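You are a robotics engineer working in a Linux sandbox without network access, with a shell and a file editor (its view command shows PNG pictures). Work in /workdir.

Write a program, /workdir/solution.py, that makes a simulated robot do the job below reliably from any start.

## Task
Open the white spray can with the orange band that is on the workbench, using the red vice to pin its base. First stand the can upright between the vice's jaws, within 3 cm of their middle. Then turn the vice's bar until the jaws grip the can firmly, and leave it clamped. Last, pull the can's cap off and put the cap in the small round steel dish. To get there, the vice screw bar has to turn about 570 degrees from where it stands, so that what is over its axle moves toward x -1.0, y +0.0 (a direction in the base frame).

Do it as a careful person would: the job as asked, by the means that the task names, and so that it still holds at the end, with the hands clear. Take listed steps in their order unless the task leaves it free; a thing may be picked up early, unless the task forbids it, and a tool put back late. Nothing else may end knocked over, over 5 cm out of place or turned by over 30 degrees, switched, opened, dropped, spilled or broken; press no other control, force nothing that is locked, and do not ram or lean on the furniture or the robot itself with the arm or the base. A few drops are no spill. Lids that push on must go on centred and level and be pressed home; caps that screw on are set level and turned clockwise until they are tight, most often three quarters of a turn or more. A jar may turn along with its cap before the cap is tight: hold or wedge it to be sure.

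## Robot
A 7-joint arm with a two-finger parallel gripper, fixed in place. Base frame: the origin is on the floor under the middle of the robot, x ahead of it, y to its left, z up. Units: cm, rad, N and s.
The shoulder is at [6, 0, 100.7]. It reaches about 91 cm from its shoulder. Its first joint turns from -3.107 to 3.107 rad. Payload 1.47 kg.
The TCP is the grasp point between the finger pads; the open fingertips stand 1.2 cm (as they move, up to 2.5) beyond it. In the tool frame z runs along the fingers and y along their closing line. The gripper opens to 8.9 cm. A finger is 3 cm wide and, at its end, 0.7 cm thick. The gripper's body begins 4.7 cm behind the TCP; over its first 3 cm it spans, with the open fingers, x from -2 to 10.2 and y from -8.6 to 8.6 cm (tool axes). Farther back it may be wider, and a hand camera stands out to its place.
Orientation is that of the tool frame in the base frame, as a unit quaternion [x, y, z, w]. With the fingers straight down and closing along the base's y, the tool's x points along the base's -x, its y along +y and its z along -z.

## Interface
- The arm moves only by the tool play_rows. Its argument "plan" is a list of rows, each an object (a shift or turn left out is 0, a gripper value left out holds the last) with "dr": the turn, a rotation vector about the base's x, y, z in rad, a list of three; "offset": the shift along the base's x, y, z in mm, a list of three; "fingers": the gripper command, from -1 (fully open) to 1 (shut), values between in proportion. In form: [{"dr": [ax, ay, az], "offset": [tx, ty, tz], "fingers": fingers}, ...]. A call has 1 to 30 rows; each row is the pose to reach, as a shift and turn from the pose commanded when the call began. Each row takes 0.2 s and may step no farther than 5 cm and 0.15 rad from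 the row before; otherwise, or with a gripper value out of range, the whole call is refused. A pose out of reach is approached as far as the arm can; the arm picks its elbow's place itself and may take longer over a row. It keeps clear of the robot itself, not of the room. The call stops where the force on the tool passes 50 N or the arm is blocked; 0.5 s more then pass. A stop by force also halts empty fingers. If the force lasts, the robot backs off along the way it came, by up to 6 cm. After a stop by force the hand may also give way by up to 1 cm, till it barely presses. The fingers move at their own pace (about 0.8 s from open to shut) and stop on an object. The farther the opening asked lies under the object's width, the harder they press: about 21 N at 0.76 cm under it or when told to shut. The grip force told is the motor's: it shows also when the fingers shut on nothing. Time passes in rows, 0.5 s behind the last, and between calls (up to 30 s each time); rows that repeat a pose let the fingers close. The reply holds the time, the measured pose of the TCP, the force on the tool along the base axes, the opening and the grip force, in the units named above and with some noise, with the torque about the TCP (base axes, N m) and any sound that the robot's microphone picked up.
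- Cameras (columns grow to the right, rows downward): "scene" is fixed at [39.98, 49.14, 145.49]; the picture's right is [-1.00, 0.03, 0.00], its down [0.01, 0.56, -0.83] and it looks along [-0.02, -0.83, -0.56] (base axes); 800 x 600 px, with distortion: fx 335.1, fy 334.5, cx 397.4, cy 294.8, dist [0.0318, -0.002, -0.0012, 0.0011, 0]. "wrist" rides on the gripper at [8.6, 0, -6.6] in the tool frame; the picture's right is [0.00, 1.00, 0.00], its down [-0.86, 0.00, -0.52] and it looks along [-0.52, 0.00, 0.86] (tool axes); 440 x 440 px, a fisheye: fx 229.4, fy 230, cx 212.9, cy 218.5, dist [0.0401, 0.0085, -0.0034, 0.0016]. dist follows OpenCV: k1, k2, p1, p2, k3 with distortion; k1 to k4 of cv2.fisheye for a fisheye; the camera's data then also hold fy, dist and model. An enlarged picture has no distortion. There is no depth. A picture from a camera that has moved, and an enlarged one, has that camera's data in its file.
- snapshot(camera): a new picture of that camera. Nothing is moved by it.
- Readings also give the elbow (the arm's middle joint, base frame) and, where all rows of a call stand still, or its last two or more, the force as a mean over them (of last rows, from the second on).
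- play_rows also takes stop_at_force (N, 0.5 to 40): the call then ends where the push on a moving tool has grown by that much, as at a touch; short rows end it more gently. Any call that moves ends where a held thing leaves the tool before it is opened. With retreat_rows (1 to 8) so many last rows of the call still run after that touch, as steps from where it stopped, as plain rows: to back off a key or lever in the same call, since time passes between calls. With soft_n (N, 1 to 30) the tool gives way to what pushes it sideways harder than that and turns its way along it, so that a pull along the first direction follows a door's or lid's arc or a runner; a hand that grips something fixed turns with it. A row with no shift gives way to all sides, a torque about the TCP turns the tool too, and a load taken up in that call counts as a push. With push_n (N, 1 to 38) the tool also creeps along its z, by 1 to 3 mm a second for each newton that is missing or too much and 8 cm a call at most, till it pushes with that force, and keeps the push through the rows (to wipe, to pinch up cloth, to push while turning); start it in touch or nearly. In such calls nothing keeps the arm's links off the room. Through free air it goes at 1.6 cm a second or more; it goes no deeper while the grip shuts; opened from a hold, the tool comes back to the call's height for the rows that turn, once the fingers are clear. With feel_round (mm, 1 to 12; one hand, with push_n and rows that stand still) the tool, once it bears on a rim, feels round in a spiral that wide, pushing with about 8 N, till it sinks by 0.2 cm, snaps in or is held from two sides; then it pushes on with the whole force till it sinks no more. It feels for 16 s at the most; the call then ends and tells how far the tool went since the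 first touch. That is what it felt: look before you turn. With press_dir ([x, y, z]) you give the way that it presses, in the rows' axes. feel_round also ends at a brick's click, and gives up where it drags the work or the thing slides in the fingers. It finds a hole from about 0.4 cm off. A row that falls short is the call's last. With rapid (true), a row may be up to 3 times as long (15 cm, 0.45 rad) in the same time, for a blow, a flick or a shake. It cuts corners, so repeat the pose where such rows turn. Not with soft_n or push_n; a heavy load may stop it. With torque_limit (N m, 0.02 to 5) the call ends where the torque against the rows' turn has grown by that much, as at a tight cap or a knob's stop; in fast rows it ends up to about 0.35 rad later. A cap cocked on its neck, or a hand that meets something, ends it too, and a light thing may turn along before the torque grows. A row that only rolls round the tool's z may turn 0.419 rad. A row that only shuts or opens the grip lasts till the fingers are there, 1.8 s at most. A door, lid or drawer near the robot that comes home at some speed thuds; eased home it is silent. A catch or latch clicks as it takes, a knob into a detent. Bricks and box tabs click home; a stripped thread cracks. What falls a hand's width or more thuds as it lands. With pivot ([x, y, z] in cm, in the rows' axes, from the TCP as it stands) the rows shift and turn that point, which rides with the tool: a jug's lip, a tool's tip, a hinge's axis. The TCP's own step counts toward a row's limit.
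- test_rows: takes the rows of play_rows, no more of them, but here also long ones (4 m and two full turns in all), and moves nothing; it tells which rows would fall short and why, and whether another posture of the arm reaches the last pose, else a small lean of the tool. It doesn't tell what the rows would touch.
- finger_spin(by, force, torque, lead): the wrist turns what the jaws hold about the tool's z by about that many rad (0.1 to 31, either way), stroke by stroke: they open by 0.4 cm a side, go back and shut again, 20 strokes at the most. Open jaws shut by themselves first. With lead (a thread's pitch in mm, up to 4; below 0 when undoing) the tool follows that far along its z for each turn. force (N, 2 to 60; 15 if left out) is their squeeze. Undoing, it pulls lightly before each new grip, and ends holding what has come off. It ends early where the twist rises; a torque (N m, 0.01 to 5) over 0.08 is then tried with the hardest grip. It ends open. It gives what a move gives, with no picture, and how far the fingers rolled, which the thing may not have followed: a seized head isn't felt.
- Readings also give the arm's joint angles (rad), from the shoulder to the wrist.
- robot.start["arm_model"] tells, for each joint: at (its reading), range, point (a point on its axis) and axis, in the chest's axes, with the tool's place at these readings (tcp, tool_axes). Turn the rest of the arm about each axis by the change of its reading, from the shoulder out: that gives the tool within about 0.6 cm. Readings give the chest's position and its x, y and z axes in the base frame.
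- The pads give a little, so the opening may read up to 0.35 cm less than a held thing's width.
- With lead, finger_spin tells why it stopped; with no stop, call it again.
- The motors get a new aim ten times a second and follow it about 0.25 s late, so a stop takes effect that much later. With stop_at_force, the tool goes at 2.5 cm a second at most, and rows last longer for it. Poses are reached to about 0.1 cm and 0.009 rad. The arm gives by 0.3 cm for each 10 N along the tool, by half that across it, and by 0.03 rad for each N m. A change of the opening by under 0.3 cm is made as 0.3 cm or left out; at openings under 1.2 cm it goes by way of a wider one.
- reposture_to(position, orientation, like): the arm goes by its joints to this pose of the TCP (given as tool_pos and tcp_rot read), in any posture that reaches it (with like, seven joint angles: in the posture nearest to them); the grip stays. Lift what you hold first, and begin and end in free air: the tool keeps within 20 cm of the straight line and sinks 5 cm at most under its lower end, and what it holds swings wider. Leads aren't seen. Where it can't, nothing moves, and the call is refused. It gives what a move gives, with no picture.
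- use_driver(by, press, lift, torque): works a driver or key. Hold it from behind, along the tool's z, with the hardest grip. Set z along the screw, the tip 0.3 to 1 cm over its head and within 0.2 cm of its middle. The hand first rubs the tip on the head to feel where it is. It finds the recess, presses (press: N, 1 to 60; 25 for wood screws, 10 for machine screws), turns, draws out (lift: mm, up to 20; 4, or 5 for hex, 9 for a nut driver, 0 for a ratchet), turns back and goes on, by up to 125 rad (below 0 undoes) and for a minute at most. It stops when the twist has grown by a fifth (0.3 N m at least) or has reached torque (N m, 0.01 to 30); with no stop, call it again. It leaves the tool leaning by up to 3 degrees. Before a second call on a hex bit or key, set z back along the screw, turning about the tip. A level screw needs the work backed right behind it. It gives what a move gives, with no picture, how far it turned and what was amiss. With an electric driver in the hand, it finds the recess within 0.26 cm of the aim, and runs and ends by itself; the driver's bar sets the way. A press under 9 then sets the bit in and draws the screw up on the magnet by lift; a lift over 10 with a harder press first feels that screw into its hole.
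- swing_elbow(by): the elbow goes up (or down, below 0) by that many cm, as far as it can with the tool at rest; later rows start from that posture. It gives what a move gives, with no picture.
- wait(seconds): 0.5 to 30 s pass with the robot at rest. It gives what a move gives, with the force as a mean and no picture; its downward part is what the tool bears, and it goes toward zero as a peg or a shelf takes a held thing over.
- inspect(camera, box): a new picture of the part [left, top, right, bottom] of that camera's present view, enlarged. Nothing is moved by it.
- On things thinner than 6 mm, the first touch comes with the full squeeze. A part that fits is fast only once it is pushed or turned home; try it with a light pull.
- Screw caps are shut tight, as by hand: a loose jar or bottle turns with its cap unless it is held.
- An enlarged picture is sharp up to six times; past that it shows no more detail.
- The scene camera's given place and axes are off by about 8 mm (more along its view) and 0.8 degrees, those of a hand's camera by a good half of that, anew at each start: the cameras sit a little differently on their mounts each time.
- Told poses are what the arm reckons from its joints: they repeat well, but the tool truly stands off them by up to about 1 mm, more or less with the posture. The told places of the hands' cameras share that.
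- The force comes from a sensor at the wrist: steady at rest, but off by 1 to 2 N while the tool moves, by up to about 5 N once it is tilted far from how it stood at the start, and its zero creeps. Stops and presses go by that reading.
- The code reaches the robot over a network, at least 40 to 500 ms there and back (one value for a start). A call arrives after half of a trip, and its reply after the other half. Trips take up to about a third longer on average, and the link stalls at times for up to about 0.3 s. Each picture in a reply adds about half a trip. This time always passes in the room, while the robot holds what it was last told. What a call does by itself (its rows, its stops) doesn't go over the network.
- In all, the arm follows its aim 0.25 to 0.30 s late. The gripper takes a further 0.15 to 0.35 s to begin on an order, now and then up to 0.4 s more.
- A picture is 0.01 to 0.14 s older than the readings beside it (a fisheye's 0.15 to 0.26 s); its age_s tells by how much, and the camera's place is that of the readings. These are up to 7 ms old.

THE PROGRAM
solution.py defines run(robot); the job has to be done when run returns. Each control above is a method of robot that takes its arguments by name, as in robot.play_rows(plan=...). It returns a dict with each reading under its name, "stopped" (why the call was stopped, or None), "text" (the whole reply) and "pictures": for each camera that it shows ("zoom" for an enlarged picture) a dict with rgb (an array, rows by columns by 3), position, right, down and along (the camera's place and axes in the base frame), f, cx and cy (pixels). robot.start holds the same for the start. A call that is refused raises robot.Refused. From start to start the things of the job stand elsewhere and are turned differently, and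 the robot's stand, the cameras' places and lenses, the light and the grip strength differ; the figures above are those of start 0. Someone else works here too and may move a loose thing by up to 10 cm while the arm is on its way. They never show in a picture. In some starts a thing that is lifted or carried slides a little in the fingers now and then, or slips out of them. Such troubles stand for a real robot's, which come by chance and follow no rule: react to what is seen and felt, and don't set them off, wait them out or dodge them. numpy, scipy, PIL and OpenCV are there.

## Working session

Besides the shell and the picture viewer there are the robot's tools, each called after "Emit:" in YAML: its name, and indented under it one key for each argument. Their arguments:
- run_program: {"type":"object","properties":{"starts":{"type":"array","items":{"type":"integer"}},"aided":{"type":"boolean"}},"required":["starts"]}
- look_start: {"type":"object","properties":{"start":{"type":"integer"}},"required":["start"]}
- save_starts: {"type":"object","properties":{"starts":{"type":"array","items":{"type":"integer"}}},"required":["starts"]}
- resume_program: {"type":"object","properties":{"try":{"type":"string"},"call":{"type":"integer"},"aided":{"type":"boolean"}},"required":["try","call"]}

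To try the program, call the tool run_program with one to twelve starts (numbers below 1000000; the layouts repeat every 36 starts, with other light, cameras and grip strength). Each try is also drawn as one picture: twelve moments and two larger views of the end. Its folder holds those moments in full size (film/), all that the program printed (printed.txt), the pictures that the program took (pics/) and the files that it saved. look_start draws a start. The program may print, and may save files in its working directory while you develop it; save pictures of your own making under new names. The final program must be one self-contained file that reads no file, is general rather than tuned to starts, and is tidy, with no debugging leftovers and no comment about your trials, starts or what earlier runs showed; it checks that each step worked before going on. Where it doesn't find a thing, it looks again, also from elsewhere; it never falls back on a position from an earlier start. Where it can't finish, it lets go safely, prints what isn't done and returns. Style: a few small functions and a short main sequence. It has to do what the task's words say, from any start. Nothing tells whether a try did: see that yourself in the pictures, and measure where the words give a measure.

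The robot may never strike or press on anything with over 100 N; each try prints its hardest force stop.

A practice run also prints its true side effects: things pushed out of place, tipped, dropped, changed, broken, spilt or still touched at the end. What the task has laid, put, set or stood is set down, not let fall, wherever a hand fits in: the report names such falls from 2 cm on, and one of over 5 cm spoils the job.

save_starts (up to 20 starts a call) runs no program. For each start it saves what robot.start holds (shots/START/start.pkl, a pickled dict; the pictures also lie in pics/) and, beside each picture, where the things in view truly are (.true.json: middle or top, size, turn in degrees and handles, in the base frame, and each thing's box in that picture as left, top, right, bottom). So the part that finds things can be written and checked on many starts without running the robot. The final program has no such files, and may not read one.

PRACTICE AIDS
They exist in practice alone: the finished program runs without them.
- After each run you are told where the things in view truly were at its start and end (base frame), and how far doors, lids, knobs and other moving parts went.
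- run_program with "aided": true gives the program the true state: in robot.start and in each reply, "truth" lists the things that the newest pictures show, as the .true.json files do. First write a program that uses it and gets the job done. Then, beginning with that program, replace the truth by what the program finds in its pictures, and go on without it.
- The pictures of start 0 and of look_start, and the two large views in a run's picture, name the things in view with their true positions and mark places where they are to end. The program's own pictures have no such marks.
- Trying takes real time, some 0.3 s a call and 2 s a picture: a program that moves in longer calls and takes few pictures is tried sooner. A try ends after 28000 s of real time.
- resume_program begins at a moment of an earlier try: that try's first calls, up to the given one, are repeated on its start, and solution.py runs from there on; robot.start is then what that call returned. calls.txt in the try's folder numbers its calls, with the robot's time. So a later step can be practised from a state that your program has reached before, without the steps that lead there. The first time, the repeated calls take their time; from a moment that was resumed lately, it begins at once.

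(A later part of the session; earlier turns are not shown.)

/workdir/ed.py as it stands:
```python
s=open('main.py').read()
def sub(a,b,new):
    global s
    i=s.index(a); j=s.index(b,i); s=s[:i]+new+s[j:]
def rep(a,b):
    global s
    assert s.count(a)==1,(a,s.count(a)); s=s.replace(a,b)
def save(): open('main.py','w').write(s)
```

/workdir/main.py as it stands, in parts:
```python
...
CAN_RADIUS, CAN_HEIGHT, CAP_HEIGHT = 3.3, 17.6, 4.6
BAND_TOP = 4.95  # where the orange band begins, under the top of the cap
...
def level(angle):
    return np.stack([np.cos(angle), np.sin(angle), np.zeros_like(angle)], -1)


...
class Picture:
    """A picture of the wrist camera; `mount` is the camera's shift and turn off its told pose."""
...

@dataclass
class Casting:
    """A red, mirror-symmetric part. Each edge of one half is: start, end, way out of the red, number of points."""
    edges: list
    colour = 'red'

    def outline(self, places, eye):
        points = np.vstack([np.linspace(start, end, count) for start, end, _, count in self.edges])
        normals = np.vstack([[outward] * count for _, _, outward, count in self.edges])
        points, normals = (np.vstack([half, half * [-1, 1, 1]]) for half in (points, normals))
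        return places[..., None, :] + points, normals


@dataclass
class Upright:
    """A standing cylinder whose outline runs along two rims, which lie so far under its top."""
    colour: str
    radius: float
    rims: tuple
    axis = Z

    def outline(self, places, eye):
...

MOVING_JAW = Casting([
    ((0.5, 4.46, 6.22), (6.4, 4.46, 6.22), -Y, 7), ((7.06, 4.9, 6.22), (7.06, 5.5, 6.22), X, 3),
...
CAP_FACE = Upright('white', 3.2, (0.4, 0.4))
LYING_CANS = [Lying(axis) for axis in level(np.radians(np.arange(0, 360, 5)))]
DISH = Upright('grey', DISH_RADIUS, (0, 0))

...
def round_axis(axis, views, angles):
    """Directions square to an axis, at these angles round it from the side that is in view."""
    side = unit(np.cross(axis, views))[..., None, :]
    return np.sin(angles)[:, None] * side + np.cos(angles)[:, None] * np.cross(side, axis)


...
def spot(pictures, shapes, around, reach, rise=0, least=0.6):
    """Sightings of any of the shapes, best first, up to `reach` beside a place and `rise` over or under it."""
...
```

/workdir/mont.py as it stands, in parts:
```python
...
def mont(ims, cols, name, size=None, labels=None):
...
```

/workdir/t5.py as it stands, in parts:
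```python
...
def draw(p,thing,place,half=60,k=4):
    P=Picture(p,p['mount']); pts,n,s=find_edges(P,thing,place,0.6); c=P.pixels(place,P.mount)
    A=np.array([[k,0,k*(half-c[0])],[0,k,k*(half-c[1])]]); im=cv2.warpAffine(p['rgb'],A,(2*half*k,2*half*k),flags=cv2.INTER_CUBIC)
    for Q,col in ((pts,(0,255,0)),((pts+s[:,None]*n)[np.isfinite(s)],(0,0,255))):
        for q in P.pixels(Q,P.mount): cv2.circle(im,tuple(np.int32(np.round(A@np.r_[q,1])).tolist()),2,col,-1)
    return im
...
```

```bash
cd /workdir && cp main.py solution.py && ls runs | tail -20 && ls runs/021_start131 && cat runs/021_start131/printed.txt | tail -40 && cat devwrap.py fakemove.py lg.sh mont.py
```

```text
018_start116
018_start120
018_start44
019_start119
019_start121
019_start122
019_start123
019_start124
019_start125
019_start126
019_start127
019_start128
019_start129
019_start130
019_start131
020_start123
021_start115
021_start122
021_start128
021_start131
calls.txt
film
film.png
log.txt
pics
printed.txt
shots.pkl
solution.py
faked white [ 2.48 -5.16  0.  ]
stand_can: what was to be picked up is no longer there
faked grey [-4.73 -2.16  0.  ]
move_cap: stopped in row 5: the held thing left the tool; the commanded pose is now the measured one
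move_cap: stopped in row 6: the held thing left the tool; the commanded pose is now the measured one
move_cap: stopped in row 14: the held thing left the tool; the commanded pose is now the measured one
move_cap: the cap is not to be seen
move_cap: the cap is not to be seen
move_cap: the cap is not to be seen
move_cap: the cap is not to be seen
move_cap: the cap is not to be seen
Not done: Pull the cap off and put it in the dish.


# ---- development logging (not part of the final program)
import pickle, sys, time
np.set_printoptions(precision=2, suppress=True, linewidth=200)
_run, _spot, _pick, _look, _glide = run, spot, pick, Arm.look, Arm.glide
LOG, SHOTS = [], []
def _who(): 
    f = sys._getframe(2); n = []
    while f and len(n) < 4:
        if f.f_code.co_name[0] != '<' and f.f_code.co_name not in ('persist', 'run') and f.f_globals is globals(): n.append(f.f_code.co_name)
        f = f.f_back
    return '<'.join(n)
def spot(pictures, shapes, around, reach, rise=0, least=0.6):
    t = time.process_time(); r = _spot(pictures, shapes, around, reach, rise, least)
    LOG.append(f'SPOT {_who()} {type(shapes[0]).__name__}-{shapes[0].colour} pics {[p.n for p in pictures]} around {around} {reach} {rise} -> ' + '; '.join(f'{x.place} {x.share:.2f}' + (f' {x.shape.axis}' if len(shapes) > 2 else '') for x in r[:4]) + f' cpu {time.process_time() - t:.1f}')
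    return r
def pick(*a, **k):
    w = _pick(*a, **k); LOG.append(f'WEIGHT {w:.2f}'); return w
def _l(self):
    p = _look(self); p.n = len(SHOTS); SHOTS.append(dict(p.data, tag=_who().replace('look_down<', '').replace('look_from_both_sides', 'both').replace('look_at<', ''), mount=self.mount, tool_pos=self.position)); return p
def _g(self, *a, **k):
    try: return _glide(self, *a, **k)
    finally:
        l = self.state; LOG.append(f"MOVE {_who()} t {l['t']} p {l['tool_pos']} F {l['wrist_force']} T {l['ft_torque']} w {l['grip_width']} {l['grip_force']} J {l['joint angles']} {l['stopped']}" + ''.join(' ##' + x for x in l['text'].split('\n') if 'sound' in x or 'heard' in x))
Arm.look, Arm.glide = _l, _g
def run(robot):
    try: _run(robot)
    finally:
        open('log.txt', 'w').write('\n'.join(LOG)); pickle.dump(SHOTS, open('shots.pkl', 'wb'))

_find, _seen = find, set()
def find(arm, shapes, *a, **k):
    r = _find(arm, shapes, *a, **k)
    if r and shapes[0].colour not in _seen:
        _seen.add(shapes[0].colour)
        rng = np.random.default_rng(int(abs(r.place[0]) * 1000)); d = rng.uniform(2, 10) * level(rng.uniform(-3, -0.3))
        print('faked', shapes[0].colour, d); r = r._replace(place=r.place + d)
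    return r
grep -n "grasp\|touch_down\|carry\|sag\|move<let_go\|##" $1/log.txt | sed -E 's/MOVE //; s/; the commanded pose.*(##|$)/ \1/; s/the force on the tool changed by as much as was asked/FORCE/; s/ J \[[^]]*\]//; s/<(pick|stand_can)//g; s/Upright-white //' | cut -c1-200
import sys, pickle, numpy as np, cv2
def mont(ims, cols, name, size=None, labels=None):
    out=[]
    for i,im in enumerate(ims):
        im=cv2.cvtColor(np.ascontiguousarray(im),cv2.COLOR_RGB2BGR)
        if size:
            s=min(size[0]/im.shape[1],size[1]/im.shape[0]); im=cv2.resize(im,None,fx=s,fy=s,interpolation=cv2.INTER_CUBIC if s>1 else cv2.INTER_AREA)
            c=np.zeros((size[1],size[0],3),np.uint8); c[:im.shape[0],:im.shape[1]]=im[:size[1],:size[0]]; im=c
        if labels: cv2.putText(im,str(labels[i]),(5,18),0,0.55,(0,255,0),2)
        out.append(im)
    while len(out)%cols: out.append(np.zeros_like(out[0]))
    cv2.imwrite(name,np.vstack([np.hstack(out[i:i+cols]) for i in range(0,len(out),cols)]))
if __name__=='__main__':
    sh=pickle.load(open(sys.argv[1]+'/shots.pkl','rb'))
    cols=int(sys.argv[2]); sz=int(sys.argv[3])
    idx=[int(x) for x in sys.argv[4:]] or range(len(sh))
    mont([sh[i]['rgb'] for i in idx],cols,'my/m.png',(sz,sz),[f"{i} {sh[i]['tag']}" for i in idx])
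```

View /workdir/runs/021_start131/film.png

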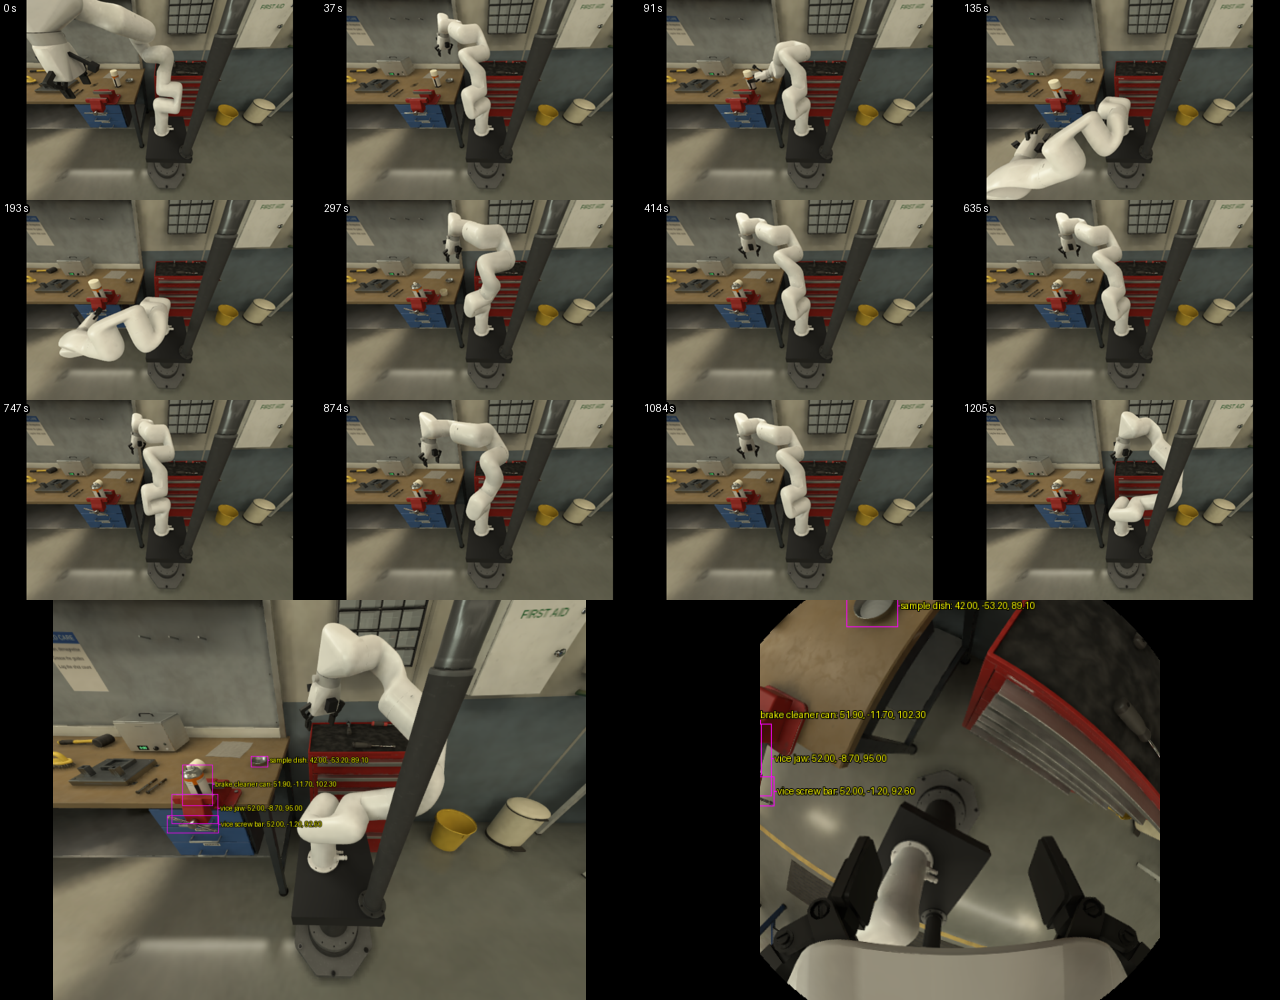

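```bash
cd /workdir && sed -n 318,336p main.py; grep -n "move_cap" runs/021_start131/log.txt | sed -E 's/MOVE //; s/; the commanded pose.*(##|$)/ \1/; s/the force on the tool changed by as much as was asked/FORCE/; s/ J \[[^]]*\]//; s/Upright-white //' | cut -c1-230 | head -120
```

```text
        return self.state

    def unfold(self):
        """Take an easy posture over the bench, with the elbow up and the wrist in the middle of its range."""
        self.state = self.robot.reposture_to(
            position=(SHOULDER + 39 * level(-0.55) + 25 * Z).tolist(),
            orientation=hand(-0.55, CAP_TILT).as_quat().tolist(), like=[-0.55, -0.5, 0, 1.85, 0, 1.5, 0])

    def above(self, place):
        """The reachable point nearest to a place at the height at which the hand and its load pass over everything."""
        return np.r_[SHOULDER[:2], self.clear_height] + np.clip(distance(place), 24, 62) * level(bearing(place))

    def look(self):
        self.rest(0.5)  # a picture is older than its readings, so the arm has to have settled
        return Picture(self.robot.snapshot(camera='wrist')['pictures']['wrist'], self.mount)

    def look_down(self, place, aside=0):
        if abs(self.state['joint angles'][2]) > 0.5 and not self.holding:  # the elbow has wandered aside
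            self.unfold()
85:SPOT find<find<find_dish<move_cap Upright-grey pics [21, 22] around [ 42.16 -52.84  90.3 ] 6 0 -> [ 42.13 -53.01  90.3 ] 0.92 cpu 0.0
86:move<look_down<move_cap t 235.4 p [46.39, -9.83, 119.3] F [0.1, 0.4, -0.2] T [-0.06, 0.0, -0.03] w 8.88 0.1 None
87:SPOT move_cap pics [23] around [ 52.03 -11.23 112.3 ] 2 1 -> [ 51.89 -11.7  111.71] 0.98 cpu 0.1
88:move<pick<pick<move_cap t 237.7 p [51.92, -11.75, 119.4] F [-0.1, 0.6, 0.3] T [-0.08, 0.0, -0.05] w 8.88 0.1 None
89:move<pick<pick<move_cap t 238.7 p [51.61, -11.64, 116.35] F [0.1, 0.0, 0.1] T [0.01, 0.01, -0.03] w 8.88 0.0 None
90:SPOT pick<pick<move_cap pics [24] around [ 51.89 -11.7  111.71] 1 0.5 -> [ 51.86 -11.7  111.93] 0.98 cpu 0.0
91:move<pick<pick<move_cap t 240.7 p [51.71, -11.64, 115.55] F [0.1, 0.3, 0.0] T [-0.05, 0.02, -0.04] w 8.88 0.0 None
95:move<carry_to_dish<move_cap t 250.3 p [51.61, -11.7, 119.31] F [-0.1, 0.3, -0.4] T [-0.05, -0.03, -0.04] w 6.56 27.9 None
96:move<carry_to_dish<move_cap t 254.1 p [44.47, -33.99, 119.37] F [0.2, 0.4, -0.1] T [-0.05, 0.04, -0.04] w 6.56 27.8 None
97:move<carry_to_dish<move_cap t 255.6 p [44.5, -33.96, 112.18] F [-0.3, 0.7, -0.1] T [-0.08, -0.06, -0.01] w 3.96 2.0 stopped in row 5: the held thing left the tool 
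104:SPOT find<find<find_dish<move_cap Upright-grey pics [26, 27] around [ 42.12 -52.9   90.3 ] 6 0 -> [ 42.15 -53.01  90.3 ] 0.94 cpu 0.0
105:move<look_down<move_cap t 276.7 p [46.33, -9.87, 119.37] F [-0.2, 0.6, -0.3] T [-0.1, -0.04, -0.05] w 8.88 0.0 None
106:SPOT move_cap pics [28] around [ 52.03 -11.23 112.3 ] 2 1 ->  cpu 0.1
109:SPOT holds_cap<move_cap pics [29, 30] around [ 42.15 -53.01  93.  ] 0.5 0 ->  cpu 0.1
111:SPOT survey<find<find<move_cap pics [31] around [ 47.27 -28.22  95.7 ] 35 3.1 -> [ 41.33 -28.69  93.6 ] 1.00; [ 42.03 -52.19  93.71] 0.69 cpu 1.3
114:SPOT find<find<move_cap pics [32, 33] around [ 41.33 -28.69  93.6 ] 6 3.1 -> [ 41.34 -28.67  93.52] 0.81 cpu 0.2
115:move<pick<pick<move_cap t 299.1 p [41.42, -28.63, 119.41] F [-0.1, 0.6, 0.1] T [-0.07, -0.01, -0.05] w 8.88 0.0 None
116:move<pick<pick<move_cap t 301.2 p [41.08, -28.65, 98.12] F [-0.1, 0.5, -0.2] T [-0.07, -0.02, -0.04] w 8.88 0.1 None
117:SPOT pick<pick<move_cap pics [34] around [ 41.34 -28.67  93.52] 1 0.5 -> [ 41.27 -28.72  93.22] 1.00 cpu 0.0
118:move<pick<pick<move_cap t 303.3 p [41.01, -28.67, 96.85] F [-0.2, 0.3, -0.5] T [-0.05, -0.04, -0.03] w 8.88 0.0 None
122:move<carry_to_dish<move_cap t 315.3 p [41.11, -28.58, 119.26] F [0.1, 0.4, -0.5] T [-0.06, 0.0, -0.04] w 6.6 27.6 None
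123:move<carry_to_dish<move_cap t 317.2 p [46.22, -34.25, 119.32] F [0.1, 0.4, -0.4] T [-0.05, 0.0, -0.03] w 1.24 2.6 stopped in row 6: the held thing left the tool 
130:SPOT find<find<find_dish<move_cap Upright-grey pics [36, 37] around [ 42.07 -53.14  90.3 ] 6 0 -> [ 42.03 -53.16  90.3 ] 0.94 cpu 0.1
131:move<look_down<move_cap t 338.6 p [46.42, -9.99, 119.16] F [0.0, 0.3, -0.5] T [-0.04, -0.03, -0.03] w 8.88 0.0 None
132:SPOT move_cap pics [38] around [ 52.03 -11.23 112.3 ] 2 1 ->  cpu 0.2
135:SPOT holds_cap<move_cap pics [39, 40] around [ 42.03 -53.16  93.  ] 0.5 0 ->  cpu 0.1
137:SPOT survey<find<find<move_cap pics [41] around [ 47.37 -28.21  95.7 ] 35 3.1 -> [ 46.17 -46.12  93.4 ] 1.00; [ 42.09 -51.85  94.31] 0.60 cpu 1.5
140:SPOT find<find<move_cap pics [42, 43] around [ 46.17 -46.12  93.4 ] 6 3.1 -> [ 46.24 -46.15  93.52] 0.79 cpu 0.4
141:move<pick<pick<move_cap t 364.5 p [46.25, -46.09, 119.3] F [-0.5, -0.2, -0.3] T [0.04, -0.08, 0.01] w 8.88 0.0 None
142:move<pick<pick<move_cap t 366.7 p [46.18, -45.98, 98.2] F [0.3, 0.3, -0.1] T [-0.05, 0.03, -0.04] w 8.88 0.1 None
143:SPOT pick<pick<move_cap pics [44] around [ 46.24 -46.15  93.52] 1 0.5 -> [ 46.1  -46.11  93.18] 0.65 cpu 0.0
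144:move<pick<pick<move_cap t 368.9 p [45.95, -45.93, 96.87] F [0.0, 0.4, -0.2] T [-0.05, 0.0, -0.02] w 8.88 0.1 None
148:move<carry_to_dish<move_cap t 382.0 p [45.98, -45.91, 119.25] F [0.3, 0.3, -0.8] T [-0.05, 0.02, -0.04] w 6.48 27.0 None
149:move<carry_to_dish<move_cap t 384.2 p [46.44, -34.6, 119.31] F [-0.3, 0.1, -0.3] T [-0.01, -0.05, 0.0] w 6.48 26.9 None
150:move<carry_to_dish<move_cap t 387.5 p [46.48, -34.58, 100.22] F [-0.2, 0.2, -0.6] T [-0.04, -0.05, -0.01] w 2.96 2.3 stopped in row 14: the held thing left the tool 
157:SPOT find<find<find_dish<move_cap Upright-grey pics [46, 47] around [ 42.06 -53.07  90.3 ] 6 0 -> [ 42.05 -53.21  90.3 ] 0.92 cpu 0.1
158:move<look_down<move_cap t 410.2 p [46.39, -9.91, 119.27] F [0.2, 0.3, 0.0] T [-0.05, 0.02, -0.03] w 8.88 0.0 None
159:SPOT move_cap pics [48] around [ 52.03 -11.23 112.3 ] 2 1 ->  cpu 0.1
162:SPOT holds_cap<move_cap pics [49, 50] around [ 42.05 -53.21  93.  ] 0.5 0 ->  cpu 0.1
164:SPOT survey<find<find<move_cap pics [51] around [ 47.34 -28.25  95.7 ] 35 3.1 -> [ 42.15 -52.05  94.25] 0.79 cpu 1.7
167:SPOT find<find<move_cap pics [52, 53] around [ 42.15 -52.05  94.25] 6 3.1 ->  cpu 0.3
169:SPOT survey<find<find<move_cap pics [54] around [ 62.01 -38.42  95.7 ] 35 3.1 -> [ 43.46 -52.16  95.12] 0.79 cpu 1.5
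172:SPOT find<find<move_cap pics [55, 56] around [ 43.46 -52.16  95.12] 6 3.1 ->  cpu 0.4
174:SPOT survey<find<find<move_cap pics [57] around [ 34.15 -19.15  95.7 ] 35 3.1 ->  cpu 1.6
176:SPOT survey<find<find<move_cap pics [58] around [ 33.08 -42.12  95.7 ] 35 3.1 -> [ 40.6  -51.92  97.33] 0.73 cpu 1.6
179:SPOT find<find<move_cap pics [59, 60] around [ 40.6  -51.92  97.33] 6 3.1 ->  cpu 0.4
181:SPOT survey<find<find<move_cap pics [61] around [ 42.74 -57.02  95.7 ] 35 3.1 -> [ 42.25 -53.68  94.27] 1.00; [ 41.81 -53.98  98.59] 0.71 cpu 1.6
184:SPOT find<find<move_cap pics [62, 63] around [ 42.25 -53.68  94.27] 6 3.1 ->  cpu 0.4
187:SPOT find<find<move_cap pics [64, 65] around [ 41.81 -53.98  98.59] 6 3.1 ->  cpu 0.3
189:SPOT survey<find<find<move_cap pics [66] around [ 24.36 -28.7   95.7 ] 35 3.1 ->  cpu 1.4
191:SPOT survey<find<find<move_cap pics [67] around [55.48 -7.42 95.7 ] 35 3.1 -> [ 49.16 -14.08  96.46] 0.67; [ 49.77 -14.59  93.17] 0.56 cpu 1.6
194:SPOT find<find<move_cap pics [68, 69] around [ 49.16 -14.08  96.46] 6 3.1 ->  cpu 0.5
197:SPOT find<find<move_cap pics [70, 71] around [ 49.77 -14.59  93.17] 6 3.1 ->  cpu 0.5
199:SPOT survey<find<find<move_cap pics [72] around [ 73.05 -10.16  95.7 ] 35 3.1 -> [ 71.79 -43.19  94.55] 1.00; [ 40.68 -12.02  98.82] 0.56 cpu 1.6
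202:SPOT find<find<move_cap pics [73, 74] around [ 71.79 -43.19  94.55] 6 3.1 ->  cpu 0.3
205:SPOT find<find<move_cap pics [75, 76] around [ 40.68 -12.02  98.82] 6 3.1 ->  cpu 0.2
207:SPOT survey<find<find<move_cap pics [77] around [39.67 -5.05 95.7 ] 35 3.1 -> [ 61.67 -16.68  94.13] 0.65 cpu 1.5
210:SPOT find<find<move_cap pics [78, 79] around [ 61.67 -16.68  94.13] 6 3.1 ->  cpu 0.1
217:SPOT find<find<find_dish<move_cap Upright-grey pics [81, 82] around [ 42.05 -53.07  90.3 ] 6 0 -> [ 42.05 -53.18  90.3 ] 0.96 cpu 0.1
218:move<look_down<move_cap t 572.5 p [46.38, -9.83, 119.31] F [0.2, 0.3, -0.6] T [-0.03, 0.0, -0.04] w 8.88 0.0 None
219:SPOT move_cap pics [83] around [ 52.03 -11.23 112.3 ] 2 1 ->  cpu 0.2
222:SPOT holds_cap<move_cap pics [84, 85] around [ 42.05 -53.18  93.  ] 0.5 0 ->  cpu 0.1
224:SPOT survey<find<find<move_cap pics [86] around [ 47.23 -28.26  95.7 ] 35 3.1 -> [ 41.97 -52.23  93.96] 0.71 cpu 1.5
227:SPOT find<find<move_cap pics [87, 88] around [ 41.97 -52.23  93.96] 6 3.1 ->  cpu 0.3
229:SPOT survey<find<find<move_cap pics [89] around [ 62.07 -38.33  95.7 ] 35 3.1 -> [ 43.35 -52.27  94.9 ] 0.79 cpu 1.4
232:SPOT find<find<move_cap pics [90, 91] around [ 43.35 -52.27  94.9 ] 6 3.1 ->  cpu 0.3
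234:SPOT survey<find<find<move_cap pics [92] around [ 34.08 -19.2   95.7 ] 35 3.1 ->  cpu 1.5
236:SPOT survey<find<find<move_cap pics [93] around [ 33.09 -42.04  95.7 ] 35 3.1 -> [ 40.82 -52.17  96.68] 0.77 cpu 1.5
239:SPOT find<find<move_cap pics [94, 95] around [ 40.82 -52.17  96.68] 6 3.1 ->  cpu 0.3
241:SPOT survey<find<find<move_cap pics [96] around [ 42.77 -57.06  95.7 ] 35 3.1 -> [ 42.26 -53.68  94.28] 1.00 cpu 1.6
244:SPOT find<find<move_cap pics [97, 98] around [ 42.26 -53.68  94.28] 6 3.1 ->  cpu 0.3
246:SPOT survey<find<find<move_cap pics [99] around [ 24.44 -28.7   95.7 ] 35 3.1 ->  cpu 1.6
248:SPOT survey<find<find<move_cap pics [100] around [55.45 -7.45 95.7 ] 35 3.1 -> [ 49.16 -14.03  96.42] 0.67; [ 49.77 -14.55  92.98] 0.58 cpu 1.7
251:SPOT find<find<move_cap pics [101, 102] around [ 49.16 -14.03  96.42] 6 3.1 ->  cpu 0.5
254:SPOT find<find<move_cap pics [103, 104] around [ 49.77 -14.55  92.98] 6 3.1 ->  cpu 0.5
256:SPOT survey<find<find<move_cap pics [105] around [ 73.04 -10.19  95.7 ] 35 3.1 -> [ 71.75 -43.31  94.44] 1.00; [ 40.69 -12.    98.79] 0.60 cpu 1.6
259:SPOT find<find<move_cap pics [106, 107] around [ 71.75 -43.31  94.44] 6 3.1 ->  cpu 0.4
262:SPOT find<find<move_cap pics [108, 109] around [ 40.69 -12.    98.79] 6 3.1 ->  cpu 0.3
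264:SPOT survey<find<find<move_cap pics [110] around [39.6  -5.07 95.7 ] 35 3.1 -> [ 61.72 -16.69  94.  ] 0.62 cpu 1.6
267:SPOT find<find<move_cap pics [111, 112] around [ 61.72 -16.69  94.  ] 6 3.1 ->  cpu 0.1
274:SPOT find<find<find_dish<move_cap Upright-grey pics [114, 115] around [ 42.05 -53.04  90.3 ] 6 0 -> [ 42.05 -53.15  90.3 ] 0.98 cpu 0.0
275:move<look_down<move_cap t 725.3 p [46.45, -9.94, 119.32] F [0.1, 0.5, -0.1] T [-0.06, 0.0, -0.05] w 8.88 0.0 None
276:SPOT move_cap pics [116] around [ 52.03 -11.23 112.3 ] 2 1 ->  cpu 0.1
279:SPOT holds_cap<move_cap pics [117, 118] around [ 42.05 -53.15  93.  ] 0.5 0 ->  cpu 0.1
281:SPOT survey<find<find<move_cap pics [119] around [ 47.26 -28.24  95.7 ] 35 3.1 -> [ 42.24 -51.88  94.5 ] 0.77 cpu 1.4
284:SPOT find<find<move_cap pics [120, 121] around [ 42.24 -51.88  94.5 ] 6 3.1 ->  cpu 0.3
286:SPOT survey<find<find<move_cap pics [122] around [ 61.94 -38.3   95.7 ] 35 3.1 -> [ 43.18 -52.41  94.59] 0.71 cpu 1.6
289:SPOT find<find<move_cap pics [123, 124] around [ 43.18 -52.41  94.59] 6 3.1 ->  cpu 0.3
291:SPOT survey<find<find<move_cap pics [125] around [ 34.07 -19.15  95.7 ] 35 3.1 ->  cpu 1.5
293:SPOT survey<find<find<move_cap pics [126] around [ 33.13 -42.08  95.7 ] 35 3.1 -> [ 40.93 -52.16  96.61] 0.73 cpu 1.6
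296:SPOT find<find<move_cap pics [127, 128] around [ 40.93 -52.16  96.61] 6 3.1 ->  cpu 0.3
298:SPOT survey<find<find<move_cap pics [129] around [ 42.62 -57.1   95.7 ] 35 3.1 -> [ 42.2  -53.69  94.28] 1.00; [ 41.76 -54.07  98.28] 0.75 cpu 1.7
301:SPOT find<find<move_cap pics [130, 131] around [ 42.2  -53.69  94.28] 6 3.1 ->  cpu 0.3
304:SPOT find<find<move_cap pics [132, 133] around [ 41.76 -54.07  98.28] 6 3.1 ->  cpu 0.3
306:SPOT survey<find<find<move_cap pics [134] around [ 24.41 -28.62  95.7 ] 35 3.1 ->  cpu 1.5
308:SPOT survey<find<find<move_cap pics [135] around [55.39 -7.44 95.7 ] 35 3.1 -> [ 49.25 -14.04  96.31] 0.65; [ 49.94 -14.67  92.89] 0.60; [ 47.81 -14.1   94.05] 0.56 cpu 1.6
311:SPOT find<find<move_cap pics [136, 137] around [ 49.25 -14.04  96.31] 6 3.1 ->  cpu 0.3
314:SPOT find<find<move_cap pics [138, 139] around [ 49.94 -14.67  92.89] 6 3.1 ->  cpu 0.4
316:SPOT survey<find<find<move_cap pics [140] around [ 73.   -10.22  95.7 ] 35 3.1 -> [ 71.75 -43.27  94.48] 1.00; [ 39.99 -11.77  98.06] 0.69 cpu 1.3
319:SPOT find<find<move_cap pics [141, 142] around [ 71.75 -43.27  94.48] 6 3.1 ->  cpu 0.5
322:SPOT find<find<move_cap pics [143, 144] around [ 39.99 -11.77  98.06] 6 3.1 ->  cpu 0.1
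324:SPOT survey<find<find<move_cap pics [145] around [39.68 -5.11 95.7 ] 35 3.1 -> [ 61.64 -16.64  94.11] 0.67 cpu 1.3
327:SPOT find<find<move_cap pics [146, 147] around [ 61.64 -16.64  94.11] 6 3.1 ->  cpu 0.2
334:SPOT find<find<find_dish<move_cap Upright-grey pics [149, 150] around [ 42.09 -53.04  90.3 ] 6 0 -> [ 42.04 -53.21  90.3 ] 0.96 cpu 0.0
335:move<look_down<move_cap t 888.0 p [46.32, -9.98, 119.28] F [0.2, 0.5, -0.2] T [-0.06, 0.01, -0.04] w 8.88 0.1 None
336:SPOT move_cap pics [151] around [ 52.03 -11.23 112.3 ] 2 1 ->  cpu 0.2
339:SPOT holds_cap<move_cap pics [152, 153] around [ 42.04 -53.21  93.  ] 0.5 0 ->  cpu 0.1
341:SPOT survey<find<find<move_cap pics [154] around [ 47.34 -28.29  95.7 ] 35 3.1 -> [ 42.09 -52.11  94.09] 0.71 cpu 1.8
344:SPOT find<find<move_cap pics [155, 156] around [ 42.09 -52.11  94.09] 6 3.1 ->  cpu 0.3
346:SPOT survey<find<find<move_cap pics [157] around [ 62.01 -38.33  95.7 ] 35 3.1 -> [ 43.28 -52.26  94.82] 0.75 cpu 1.7
349:SPOT find<find<move_cap pics [158, 159] around [ 43.28 -52.26  94.82] 6 3.1 ->  cpu 0.3
351:SPOT survey<find<find<move_cap pics [160] around [ 33.97 -19.25  95.7 ] 35 3.1 ->  cpu 1.7
353:SPOT survey<find<find<move_cap pics [161] around [ 33.11 -42.14  95.7 ] 35 3.1 -> [ 40.91 -52.09  96.78] 0.73 cpu 1.6
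356:SPOT find<find<move_cap pics [162, 163] around [ 40.91 -52.09  96.78] 6 3.1 ->  cpu 0.4
358:SPOT survey<find<find<move_cap pics [164] around [ 42.66 -57.15  95.7 ] 35 3.1 -> [ 42.22 -53.7   94.22] 1.00; [ 41.79 -54.1   98.15] 0.71 cpu 1.5
361:SPOT find<find<move_cap pics [165, 166] around [ 42.22 -53.7   94.22] 6 3.1 ->  cpu 0.3
364:SPOT find<find<move_cap pics [167, 168] around [ 41.79 -54.1   98.15] 6 3.1 ->  cpu 0.3
366:SPOT survey<find<find<move_cap pics [169] around [ 24.39 -28.73  95.7 ] 35 3.1 ->  cpu 1.7
368:SPOT survey<find<find<move_cap pics [170] around [55.44 -7.47 95.7 ] 35 3.1 -> [ 49.18 -14.05  96.47] 0.67; [ 49.84 -14.53  93.25] 0.65 cpu 1.6
371:SPOT find<find<move_cap pics [171, 172] around [ 49.18 -14.05  96.47] 6 3.1 ->  cpu 0.5
```

```bash
cd /workdir && python3 mont.py runs/021_start131 3 440 45 48 51 54 61 67 72 73 74
```

```text
(no output)
```

View /workdir/my/m.png

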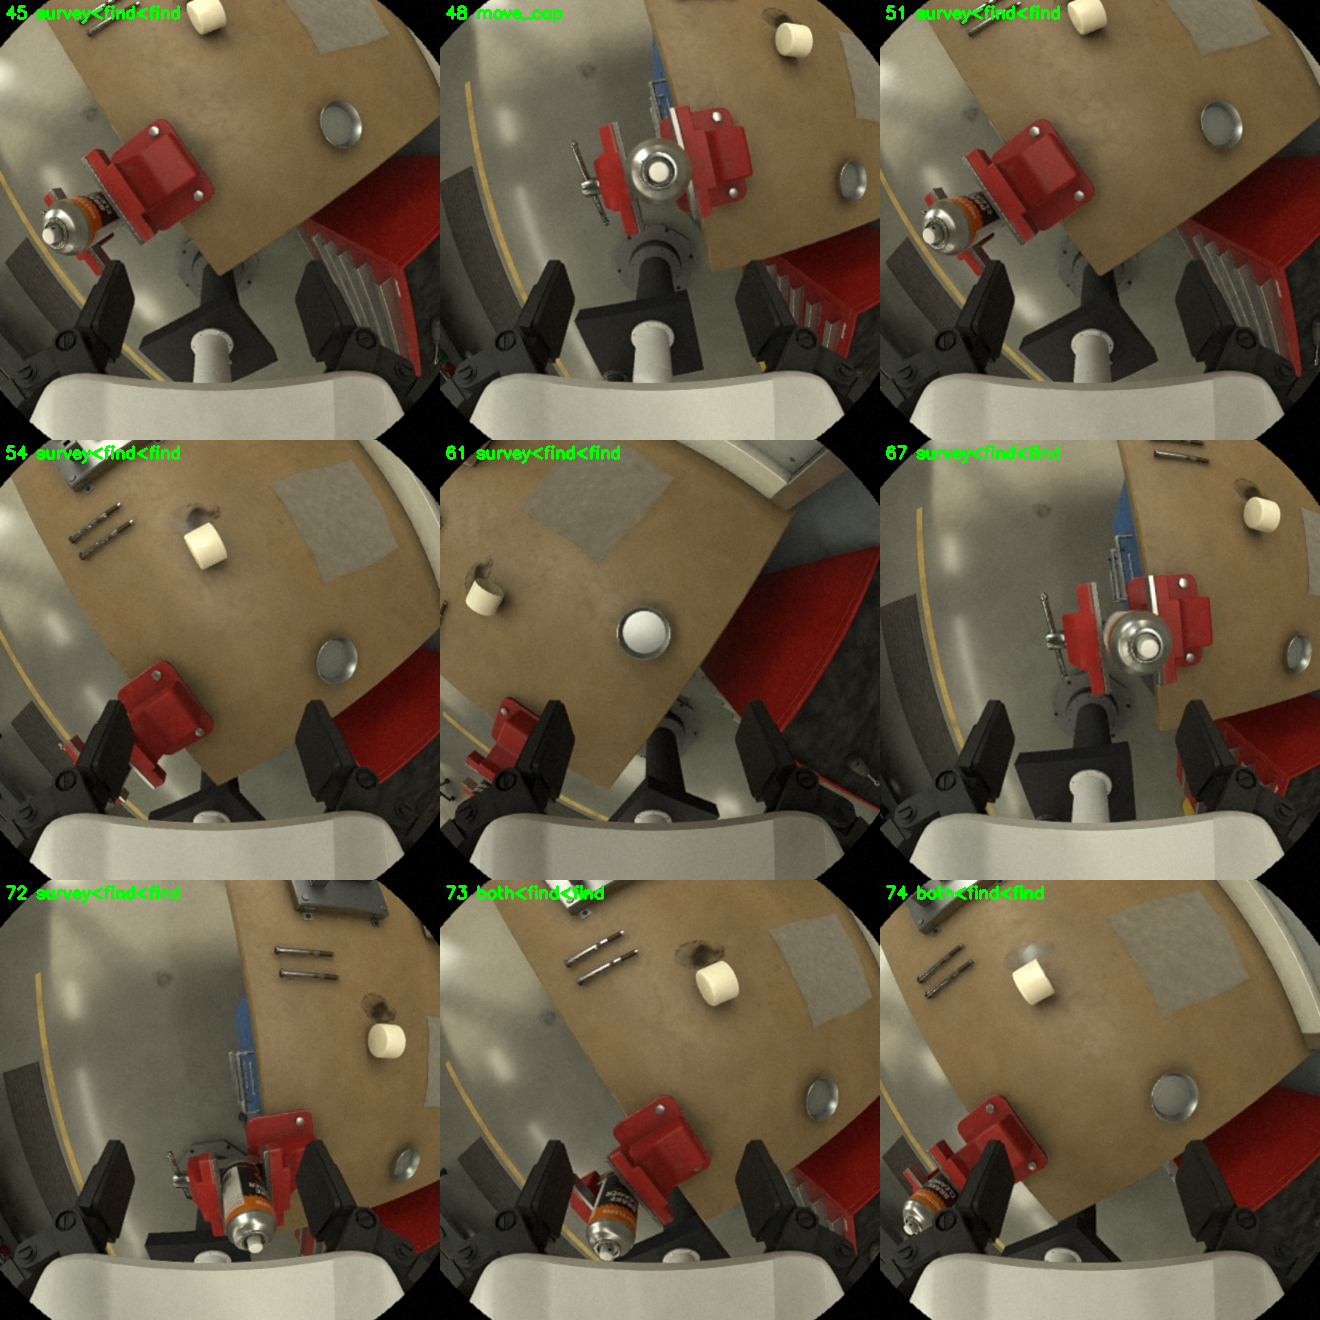

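```bash
cd /workdir && cat capstat.py; python3 capstat.py 'runs/019_*'; python3 capstat.py 'runs/021_*'; grep -l "move_cap" runs/*/printed.txt | while read f; do echo $f; grep move_cap $f | cut -c1-90 | uniq -c; done
```

```text
import re,glob,sys
for f in sorted(glob.glob(sys.argv[1]+'/log.txt')):
    L=open(f).read().split('\n'); o=[]
    for l in L:
        if 'move_cap' not in l and 'WEIGHT' not in l: continue
        if 'touch_down' in l: o.append('td '+re.search(r' p \[.*?, .*?, (.*?)\]',l).group(1)+' w'+re.search(r' w (\S+)',l).group(1))
        elif 'left the tool' in l: o.append('LEFT '+re.search(r' p (\[.*?\])',l).group(1))
        elif l.startswith('WEIGHT'): o.append('W'+l[7:])
        elif l.startswith(('SPOT carry_to','SPOT holds_cap','SPOT find<find_dish')): o.append(l[5:10]+' '+(re.search(r'-> \[.*?\] (\S+)',l) or [0,'-'])[1])
    print(f.split('/')[1],*o)
019_start119 W2.40 find< 0.98 W-0.10 carry 0.52 td 92.85 w6.56 holds 0.90 holds 0.67
019_start121 W2.00 find< 0.92 W0.30 carry 0.60 td 92.63 w6.48 holds 0.92 holds 0.54
019_start122 W2.40 find< 0.90 W0.60 carry 0.54 td 92.84 w6.51 holds 0.90 holds 0.81
019_start123 W2.70 find< 0.98 W0.90 carry 0.52 td 92.73 w6.53 holds 0.92 holds 0.81
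019_start124 W2.40 find< 1.00 W0.30 carry 0.52 td 92.71 w6.59 holds 0.90 holds 0.88
019_start125 W2.40 find< 0.98 W0.30 carry 0.54 td 92.65 w6.49 holds 0.90 holds 0.62
019_start126 W2.10 find< 0.96 W0.70 carry 0.56 td 92.83 w6.53 holds 0.88 holds 0.73
019_start127 W2.50 find< 1.00 W0.40 carry 0.52 td 92.61 w6.48 holds 0.90 holds 0.73
019_start128 W2.30 find< 0.94 W0.10 carry 0.48 td 92.6 w6.48 holds 0.88 holds 0.50
019_start129 W2.10 find< 0.90 W0.20 carry 0.54 td 92.75 w6.48 holds 0.90 holds 0.65
019_start130 W2.20 find< 1.00 W0.30 carry 0.56 td 92.59 w6.48 holds 0.88 holds 0.77
019_start131 W-2.70 find< 0.94 W0.30 carry 0.54 td 92.96 w6.56 holds 0.90 holds 0.62
021_start115 W2.10 W0.20 carry - carry 0.52 td 92.79 w6.48 holds 0.90 holds 0.81
021_start122 W1.40 W2.20 W0.80 carry - carry 0.58 td 92.81 w6.49 holds 0.88 holds 0.77
021_start128 W2.10 W0.10 carry - carry 0.46 td 92.61 w6.48 holds 0.94 holds 0.48
021_start131 W2.10 W0.40 LEFT [44.5, -33.96, 112.18] holds - W0.30 LEFT [46.22, -34.25, 119.32] holds - W0.20 LEFT [46.48, -34.58, 100.22] holds - holds - holds - holds - holds -
runs/011_start109/printed.txt
      3 move_cap: the cap is not in the dish
      1 move_cap: the fingers met something on the way down
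      1 move_cap: the cap is not in the dish
      1 move_cap: the cap does not come to rest in the dish
      1 move_cap: the cap is not in the dish
      1 move_cap: the dish is not to be seen
runs/011_start114/printed.txt
      1 move_cap: stopped in row 26: the held thing left the tool; the commanded pose is now the m
runs/015_start110/printed.txt
      1 move_cap: the held thing left the tool
runs/020_start123/printed.txt
      2 move_cap: test drop
      1 move_cap: stopped in row 7: the held thing left the tool; the commanded pose is now the me
      2 move_cap: test drop
      2 move_cap: the cap is not to be seen
runs/021_start131/printed.txt
      1 move_cap: stopped in row 5: the held thing left the tool; the commanded pose is now the me
      1 move_cap: stopped in row 6: the held thing left the tool; the commanded pose is now the me
      1 move_cap: stopped in row 14: the held thing left the tool; the commanded pose is now the m
      5 move_cap: the cap is not to be seen
```

```bash
cd /workdir && cat ed.py dropcap.py mk.py t5.py; cat t8.py; grep -n "" runs/021_start131/calls.txt | grep -n "left" | cut -c1-200; head -5 runs/021_start131/calls.txt
```

```text
s=open('main.py').read()
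def sub(a,b,new):
    global s
    i=s.index(a); j=s.index(b,i); s=s[:i]+new+s[j:]
def rep(a,b):
    global s
    assert s.count(a)==1,(a,s.count(a)); s=s.replace(a,b)
def save(): open('main.py','w').write(s)

def lid(robot):
    t = robot.snapshot(camera='scene')['truth']
    return [(x['name'], x['centre'], {k: v for k, v in x.items() if k in ('tilt', 'tipped', 'up', 'lean')}) for x in t if x['name'] in ('lid', 'sample dish')]
def _run(robot):
    global carry_to_dish, TRIES
    TRIES = len(FRACS) + 2
    arm = Arm(robot); vice = np.array(VICE_AT); arm.mount = np.array(MOUNT); arm.clear_height = vice[2] + 25.1
    real, fr = carry_to_dish, list(FRACS)
    def carry_to_dish(arm, vice, dish):
        if not fr: return real(arm, vice, dish)
        f = fr.pop(0); a, b = arm.above(vice), arm.above(dish); p = a + f * (b - a); d = unit(b - a)
        arm.move(arm.above(arm.position)); arm.move(p - 4.5 * d, hand(bearing(p), CAP_TILT))
        arm.state = robot.play_rows(plan=[{'offset': (15 * d * i).tolist(), 'fingers': 1 if i < 2 else -0.55} for i in range(1, 7)])
        arm.gripping = False; arm.rest(4); print('dropped at', p - vice, lid(robot))
        raise Setback('test drop')
    try: persist(move_cap, arm, vice)
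    except Setback as e: print('FAILED', e)
import sys,pickle,re,numpy as np
run,wrap,extra=sys.argv[1],sys.argv[2],sys.argv[3]
sh=pickle.load(open(f'runs/{run}/shots.pkl','rb')); L=open(f'runs/{run}/log.txt').read()
v=[float(x) for x in re.search(r'SPOT check_vice.*Casting-red.*around \[(.*?)\]',L).group(1).split()]
open('solution.py','w').write(open('main.py').read()+open('devwrap.py').read()+f"\nVICE_AT={v}\nMOUNT={sh[-1]['mount'].tolist()}\n{extra}\n"+open(wrap).read())
t=float(re.findall(r'MOVE move<look_down<check_vice<clamp_can t (\S+)',L)[-1])
print([l.strip() for l in open(f'runs/{run}/calls.txt') if abs(float(l.split()[1])-t)<0.11])
from main import *
from data import runs,tagged,true,layout,mont
np.set_printoptions(precision=2,suppress=True,linewidth=250)
def draw(p,thing,place,half=60,k=4):
    P=Picture(p,p['mount']); pts,n,s=find_edges(P,thing,place,0.6); c=P.pixels(place,P.mount)
    A=np.array([[k,0,k*(half-c[0])],[0,k,k*(half-c[1])]]); im=cv2.warpAffine(p['rgb'],A,(2*half*k,2*half*k),flags=cv2.INTER_CUBIC)
    for Q,col in ((pts,(0,255,0)),((pts+s[:,None]*n)[np.isfinite(s)],(0,0,255))):
        for q in P.pixels(Q,P.mount): cv2.circle(im,tuple(np.int32(np.round(A@np.r_[q,1])).tolist()),2,col,-1)
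    return im
if __name__=='__main__':
  R=runs('runs/011_*'); ims=[]
  for k,i,t in (('011_start108',5,[51.4,-34.4,105.6]),('011_start110',9,[57.6,-37.2,105.6]),('011_start115',5,[50.4,-29.1,105.6])):
    p=R[k][i]; P=Picture(p,p['mount']); t=np.array(t); f=fit([P],CAN,t,3); print(f,match(P,CAN,t),match(P,CAN,f)); ims.append(draw(p,CAN,t))
  mont(ims,3,'my/m.png')
from main import *
from data import runs,mont,layout
import sys,re
np.set_printoptions(precision=2,suppress=True,linewidth=200)
for k,sh in runs(sys.argv[1]).items():
    o=[]
    for p in sh:
        if not p['tag'].startswith(('sag','carry_can')): continue
        P=Picture(p,p['mount']); R=np.array([p['right'],p['down'],p['along']]).T@np.array([[0,1,0],[-.86,0,-.52],[-.52,0,.86]])
        o.append(band_shift(P,p['tool_pos']+0.7*R[:,2]+8*Z,Z,3))
    P=[Picture(p,p['mount']) for p in sh if p['tag'].startswith('both<find<stand_can')][:2]
    f=spot(P,[CAP],np.r_[layout(k)['brake cleaner can'][:2],108.7],6,3.1)
    td=[float(re.search(r' p \[.*?, .*?, (.*?)\]',l).group(1)) for l in open(f'runs/{k}/log.txt') if 'touch_down' in l]
    print(k,np.array([band_shift(p,f[0].place,Z,1.3) for p in P]) if f else None,np.array(o),td)
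1 3.6 s reposture_to
2 4.7 s play_rows
3 5.8 s wait
4 5.9 s snapshot
5 10.8 s play_rows
```

```bash
cd /workdir && python3 t8.py 'runs/019_*'; python3 t8.py 'runs/021_*'; python3 t8.py 'runs/018_*'; grep -c . runs/0{15,16,17,18,19}_*/printed.txt | grep -v ":1$"
```

```text
019_start119 [-0.3 -0.2] [0.3 0.3 0.2 0.4 0.3] [103.86, 92.85]
019_start121 [-0.2  -0.15] [0.45 0.5  0.35 0.45 0.4 ] [103.86, 92.63]
019_start122 [-0.3 -0.2] [0.2  0.2  0.2  0.15 0.25] [103.91, 92.84]
019_start123 [-0.15 -0.05] [0.25 0.3  0.35 0.3  0.6 ] [104.37, 92.73]
019_start124 [-0.25 -0.2 ] [0.2  0.35 0.4  0.35 0.35] [104.33, 92.71]
019_start125 [-0.3 -0.3] [0.2  0.15 0.4  0.3  0.25] [103.71, 92.65]
019_start126 [-0.3  -0.15] [-0.15 -0.15 -0.25  0.   -0.15] [104.01, 92.83]
019_start127 [-0.35 -0.3 ] [0.2  0.25 0.3  0.2  0.25] [103.81, 92.61]
019_start128 [-0.5 -0.3] [0.25 0.3  0.2  0.1  0.2 ] [103.63, 92.6]
019_start129 [-0.3  -0.25] [0.25 0.1  0.1  0.15 0.15] [103.69, 92.75]
019_start130 [-0.35 -0.35] [1.4  1.55 1.5  1.5  1.5 ] [104.96, 92.59]
019_start131 [-0.35 -0.15] [2.8  2.7  2.55 2.7  2.5 ] [108.14, 92.96]
021_start115 None [0.3  0.35 0.4  0.25] [104.03, 92.79]
021_start122 None [1.95  inf 0.   0.25 0.65 0.5 ] [102.79, 104.13, 92.81]
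021_start128 None [0.05 0.2  0.25 0.15] [103.72, 92.61]
021_start131 None [0.45 0.4  0.4  0.9 ] [104.2]
018_start109 [-0.05 -0.05] [ 0.15  0.1  -0.05  0.1   0.1 ] [104.19]
018_start110 [-0.15 -0.05] [2.55 0.3  0.25 0.2  0.25 0.3 ] [99.63, 103.86]
018_start114 [-0.35 -0.3 ] [0.15 0.25 0.3  0.2  0.25] [104.15]
018_start116 [-0.5  -0.15] [0.25 0.3  0.35 0.35 0.15] [103.63]
018_start120 [-0.2  -0.15] [0.3  0.35 0.25 0.4  0.75] [103.99]
018_start44 [-0.35 -0.25] [2.25 1.55 1.55 1.5  1.65 1.9  0.25 0.3  0.15 0.15 0.1 ] [98.97, 98.67, 99.28, 103.82]
runs/015_start110/printed.txt:4
runs/015_start116/printed.txt:9
runs/016_start109/printed.txt:5
runs/016_start110/printed.txt:4
runs/016_start116/printed.txt:5
runs/017_start109/printed.txt:10
runs/018_start109/printed.txt:0
runs/018_start114/printed.txt:0
runs/018_start116/printed.txt:0
runs/018_start120/printed.txt:0
runs/018_start44/printed.txt:3
```

```bash
cd /workdir && cp main.py main_v4.py && cat > e1.py <<'EOF'
from ed import *
sub('@dataclass\nclass Lying:', 'MOVING_JAW = Casting', '''@dataclass
class Lying:
    """The can or cap on its side, with its top toward `axis`. The outline runs along that top, along arcs
    across the cylinder and through points on its two sides, which lie so far from the top."""
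    colour: str
    axis: np.ndarray
    arcs: tuple
    sides: np.ndarray

    def outline(self, places, eye):
        arc = CAN_RADIUS * round_axis(self.axis, eye - places, np.linspace(-1, 1, 10))
        outward = round_axis(self.axis, eye - places, np.repeat([-np.pi / 2, np.pi / 2], len(self.sides)))
        along = np.broadcast_to(self.axis, arc.shape)
        points = [-np.sign((eye - places) @ self.axis)[..., None, None] * 0.9 * arc,
                  *(arc - depth * self.axis for depth in self.arcs),
                  CAN_RADIUS * outward - np.outer(np.tile(self.sides, 2), self.axis)]
        normals = [along, *(-along for _ in self.arcs), outward]
        return places[..., None, :] + np.concatenate(points, -2), np.concatenate(normals, -2)


''')
rep("LYING_CANS = [Lying(axis) for axis in level(np.radians(np.arange(0, 360, 5)))]\n",
"""LYING_CANS = [Lying('grey', axis, (BAND_TOP, CAN_HEIGHT - 0.1), np.r_[1:4:3j, 8:17:9j])
              for axis in level(np.radians(np.arange(0, 360, 5)))]
LYING_CAPS = [Lying('white', axis, (CAP_HEIGHT,), np.r_[1:4:8j]) for axis in level(np.radians(np.arange(0, 360, 10)))]
""")
save()
EOF
python3 e1.py && cat > t9.py <<'EOF'
from main import *
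from t5 import draw
from mont import mont
import pickle,time
np.set_printoptions(precision=2,suppress=True,linewidth=200)
sh=pickle.load(open('runs/021_start131/shots.pkl','rb'))
P=lambda *i:[Picture(sh[k],sh[k]['mount']) for k in i]
for i in (51,54,61):
    t=time.time(); p=P(i); r=spot(p,LYING_CAPS,np.r_[p[0].eye[:2],91.3],35,0,0.55); print(i,time.time()-t,[(round(s.share,2),s.place,s.shape.axis) for s in r[:4]])
r=spot(P(73,74),LYING_CAPS,np.array([72,-43,91.3]),6); print([(round(s.share,2),s.place,s.shape.axis) for s in r[:4]])
mont([draw(sh[i],r[0].shape,r[0].place,40,5) for i in (73,74,54)],3,'my/m.png')
EOF
python3 t9.py; awk '$2>386 && $2<396' runs/021_start131/calls.txt
```

```text
51 15.19967246055603 [(np.float64(0.89), array([ 42.68, -49.73,  91.3 ]), array([0.17, 0.98, 0.  ])), (np.float64(0.69), array([59.01,  2.52, 91.3 ]), array([0.98, 0.17, 0.  ])), (np.float64(0.69), array([ 72.12, -41.21,  91.3 ]), array([0.17, 0.98, 0.  ])), (np.float64(0.69), array([ 46.98, -10.36,  91.3 ]), array([-0.17, -0.98,  0.  ]))]
54 16.657118558883667 [(np.float64(1.0), array([ 72.23, -41.18,  91.3 ]), array([0.17, 0.98, 0.  ])), (np.float64(0.97), array([ 71.41, -45.71,  91.3 ]), array([-0.17, -0.98,  0.  ])), (np.float64(0.75), array([ 44.87, -51.05,  91.3 ]), array([0.77, 0.64, 0.  ])), (np.float64(0.61), array([ 52.45, -24.26,  91.3 ]), array([ 0.17, -0.98,  0.  ]))]
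61 14.650071620941162 [(np.float64(1.0), array([ 72.29, -41.29,  91.3 ]), array([0.17, 0.98, 0.  ])), (np.float64(0.86), array([ 71.45, -45.89,  91.3 ]), array([-0.17, -0.98,  0.  ])), (np.float64(0.72), array([ 40.84, -90.57,  91.3 ]), array([1., 0., 0.])), (np.float64(0.72), array([ 36.21, -90.56,  91.3 ]), array([-1.,  0.,  0.]))]
[(np.float64(1.0), array([ 72.2 , -41.22,  91.3 ]), array([0.17, 0.98, 0.  ])), (np.float64(0.86), array([ 71.38, -45.75,  91.3 ]), array([-0.17, -0.98,  0.  ]))]
234 387.5 s play_rows
235 389.1 s wait
236 390.9 s play_rows
237 393.9 s play_rows
238 394.7 s play_rows
239 395.9 s play_rows
```

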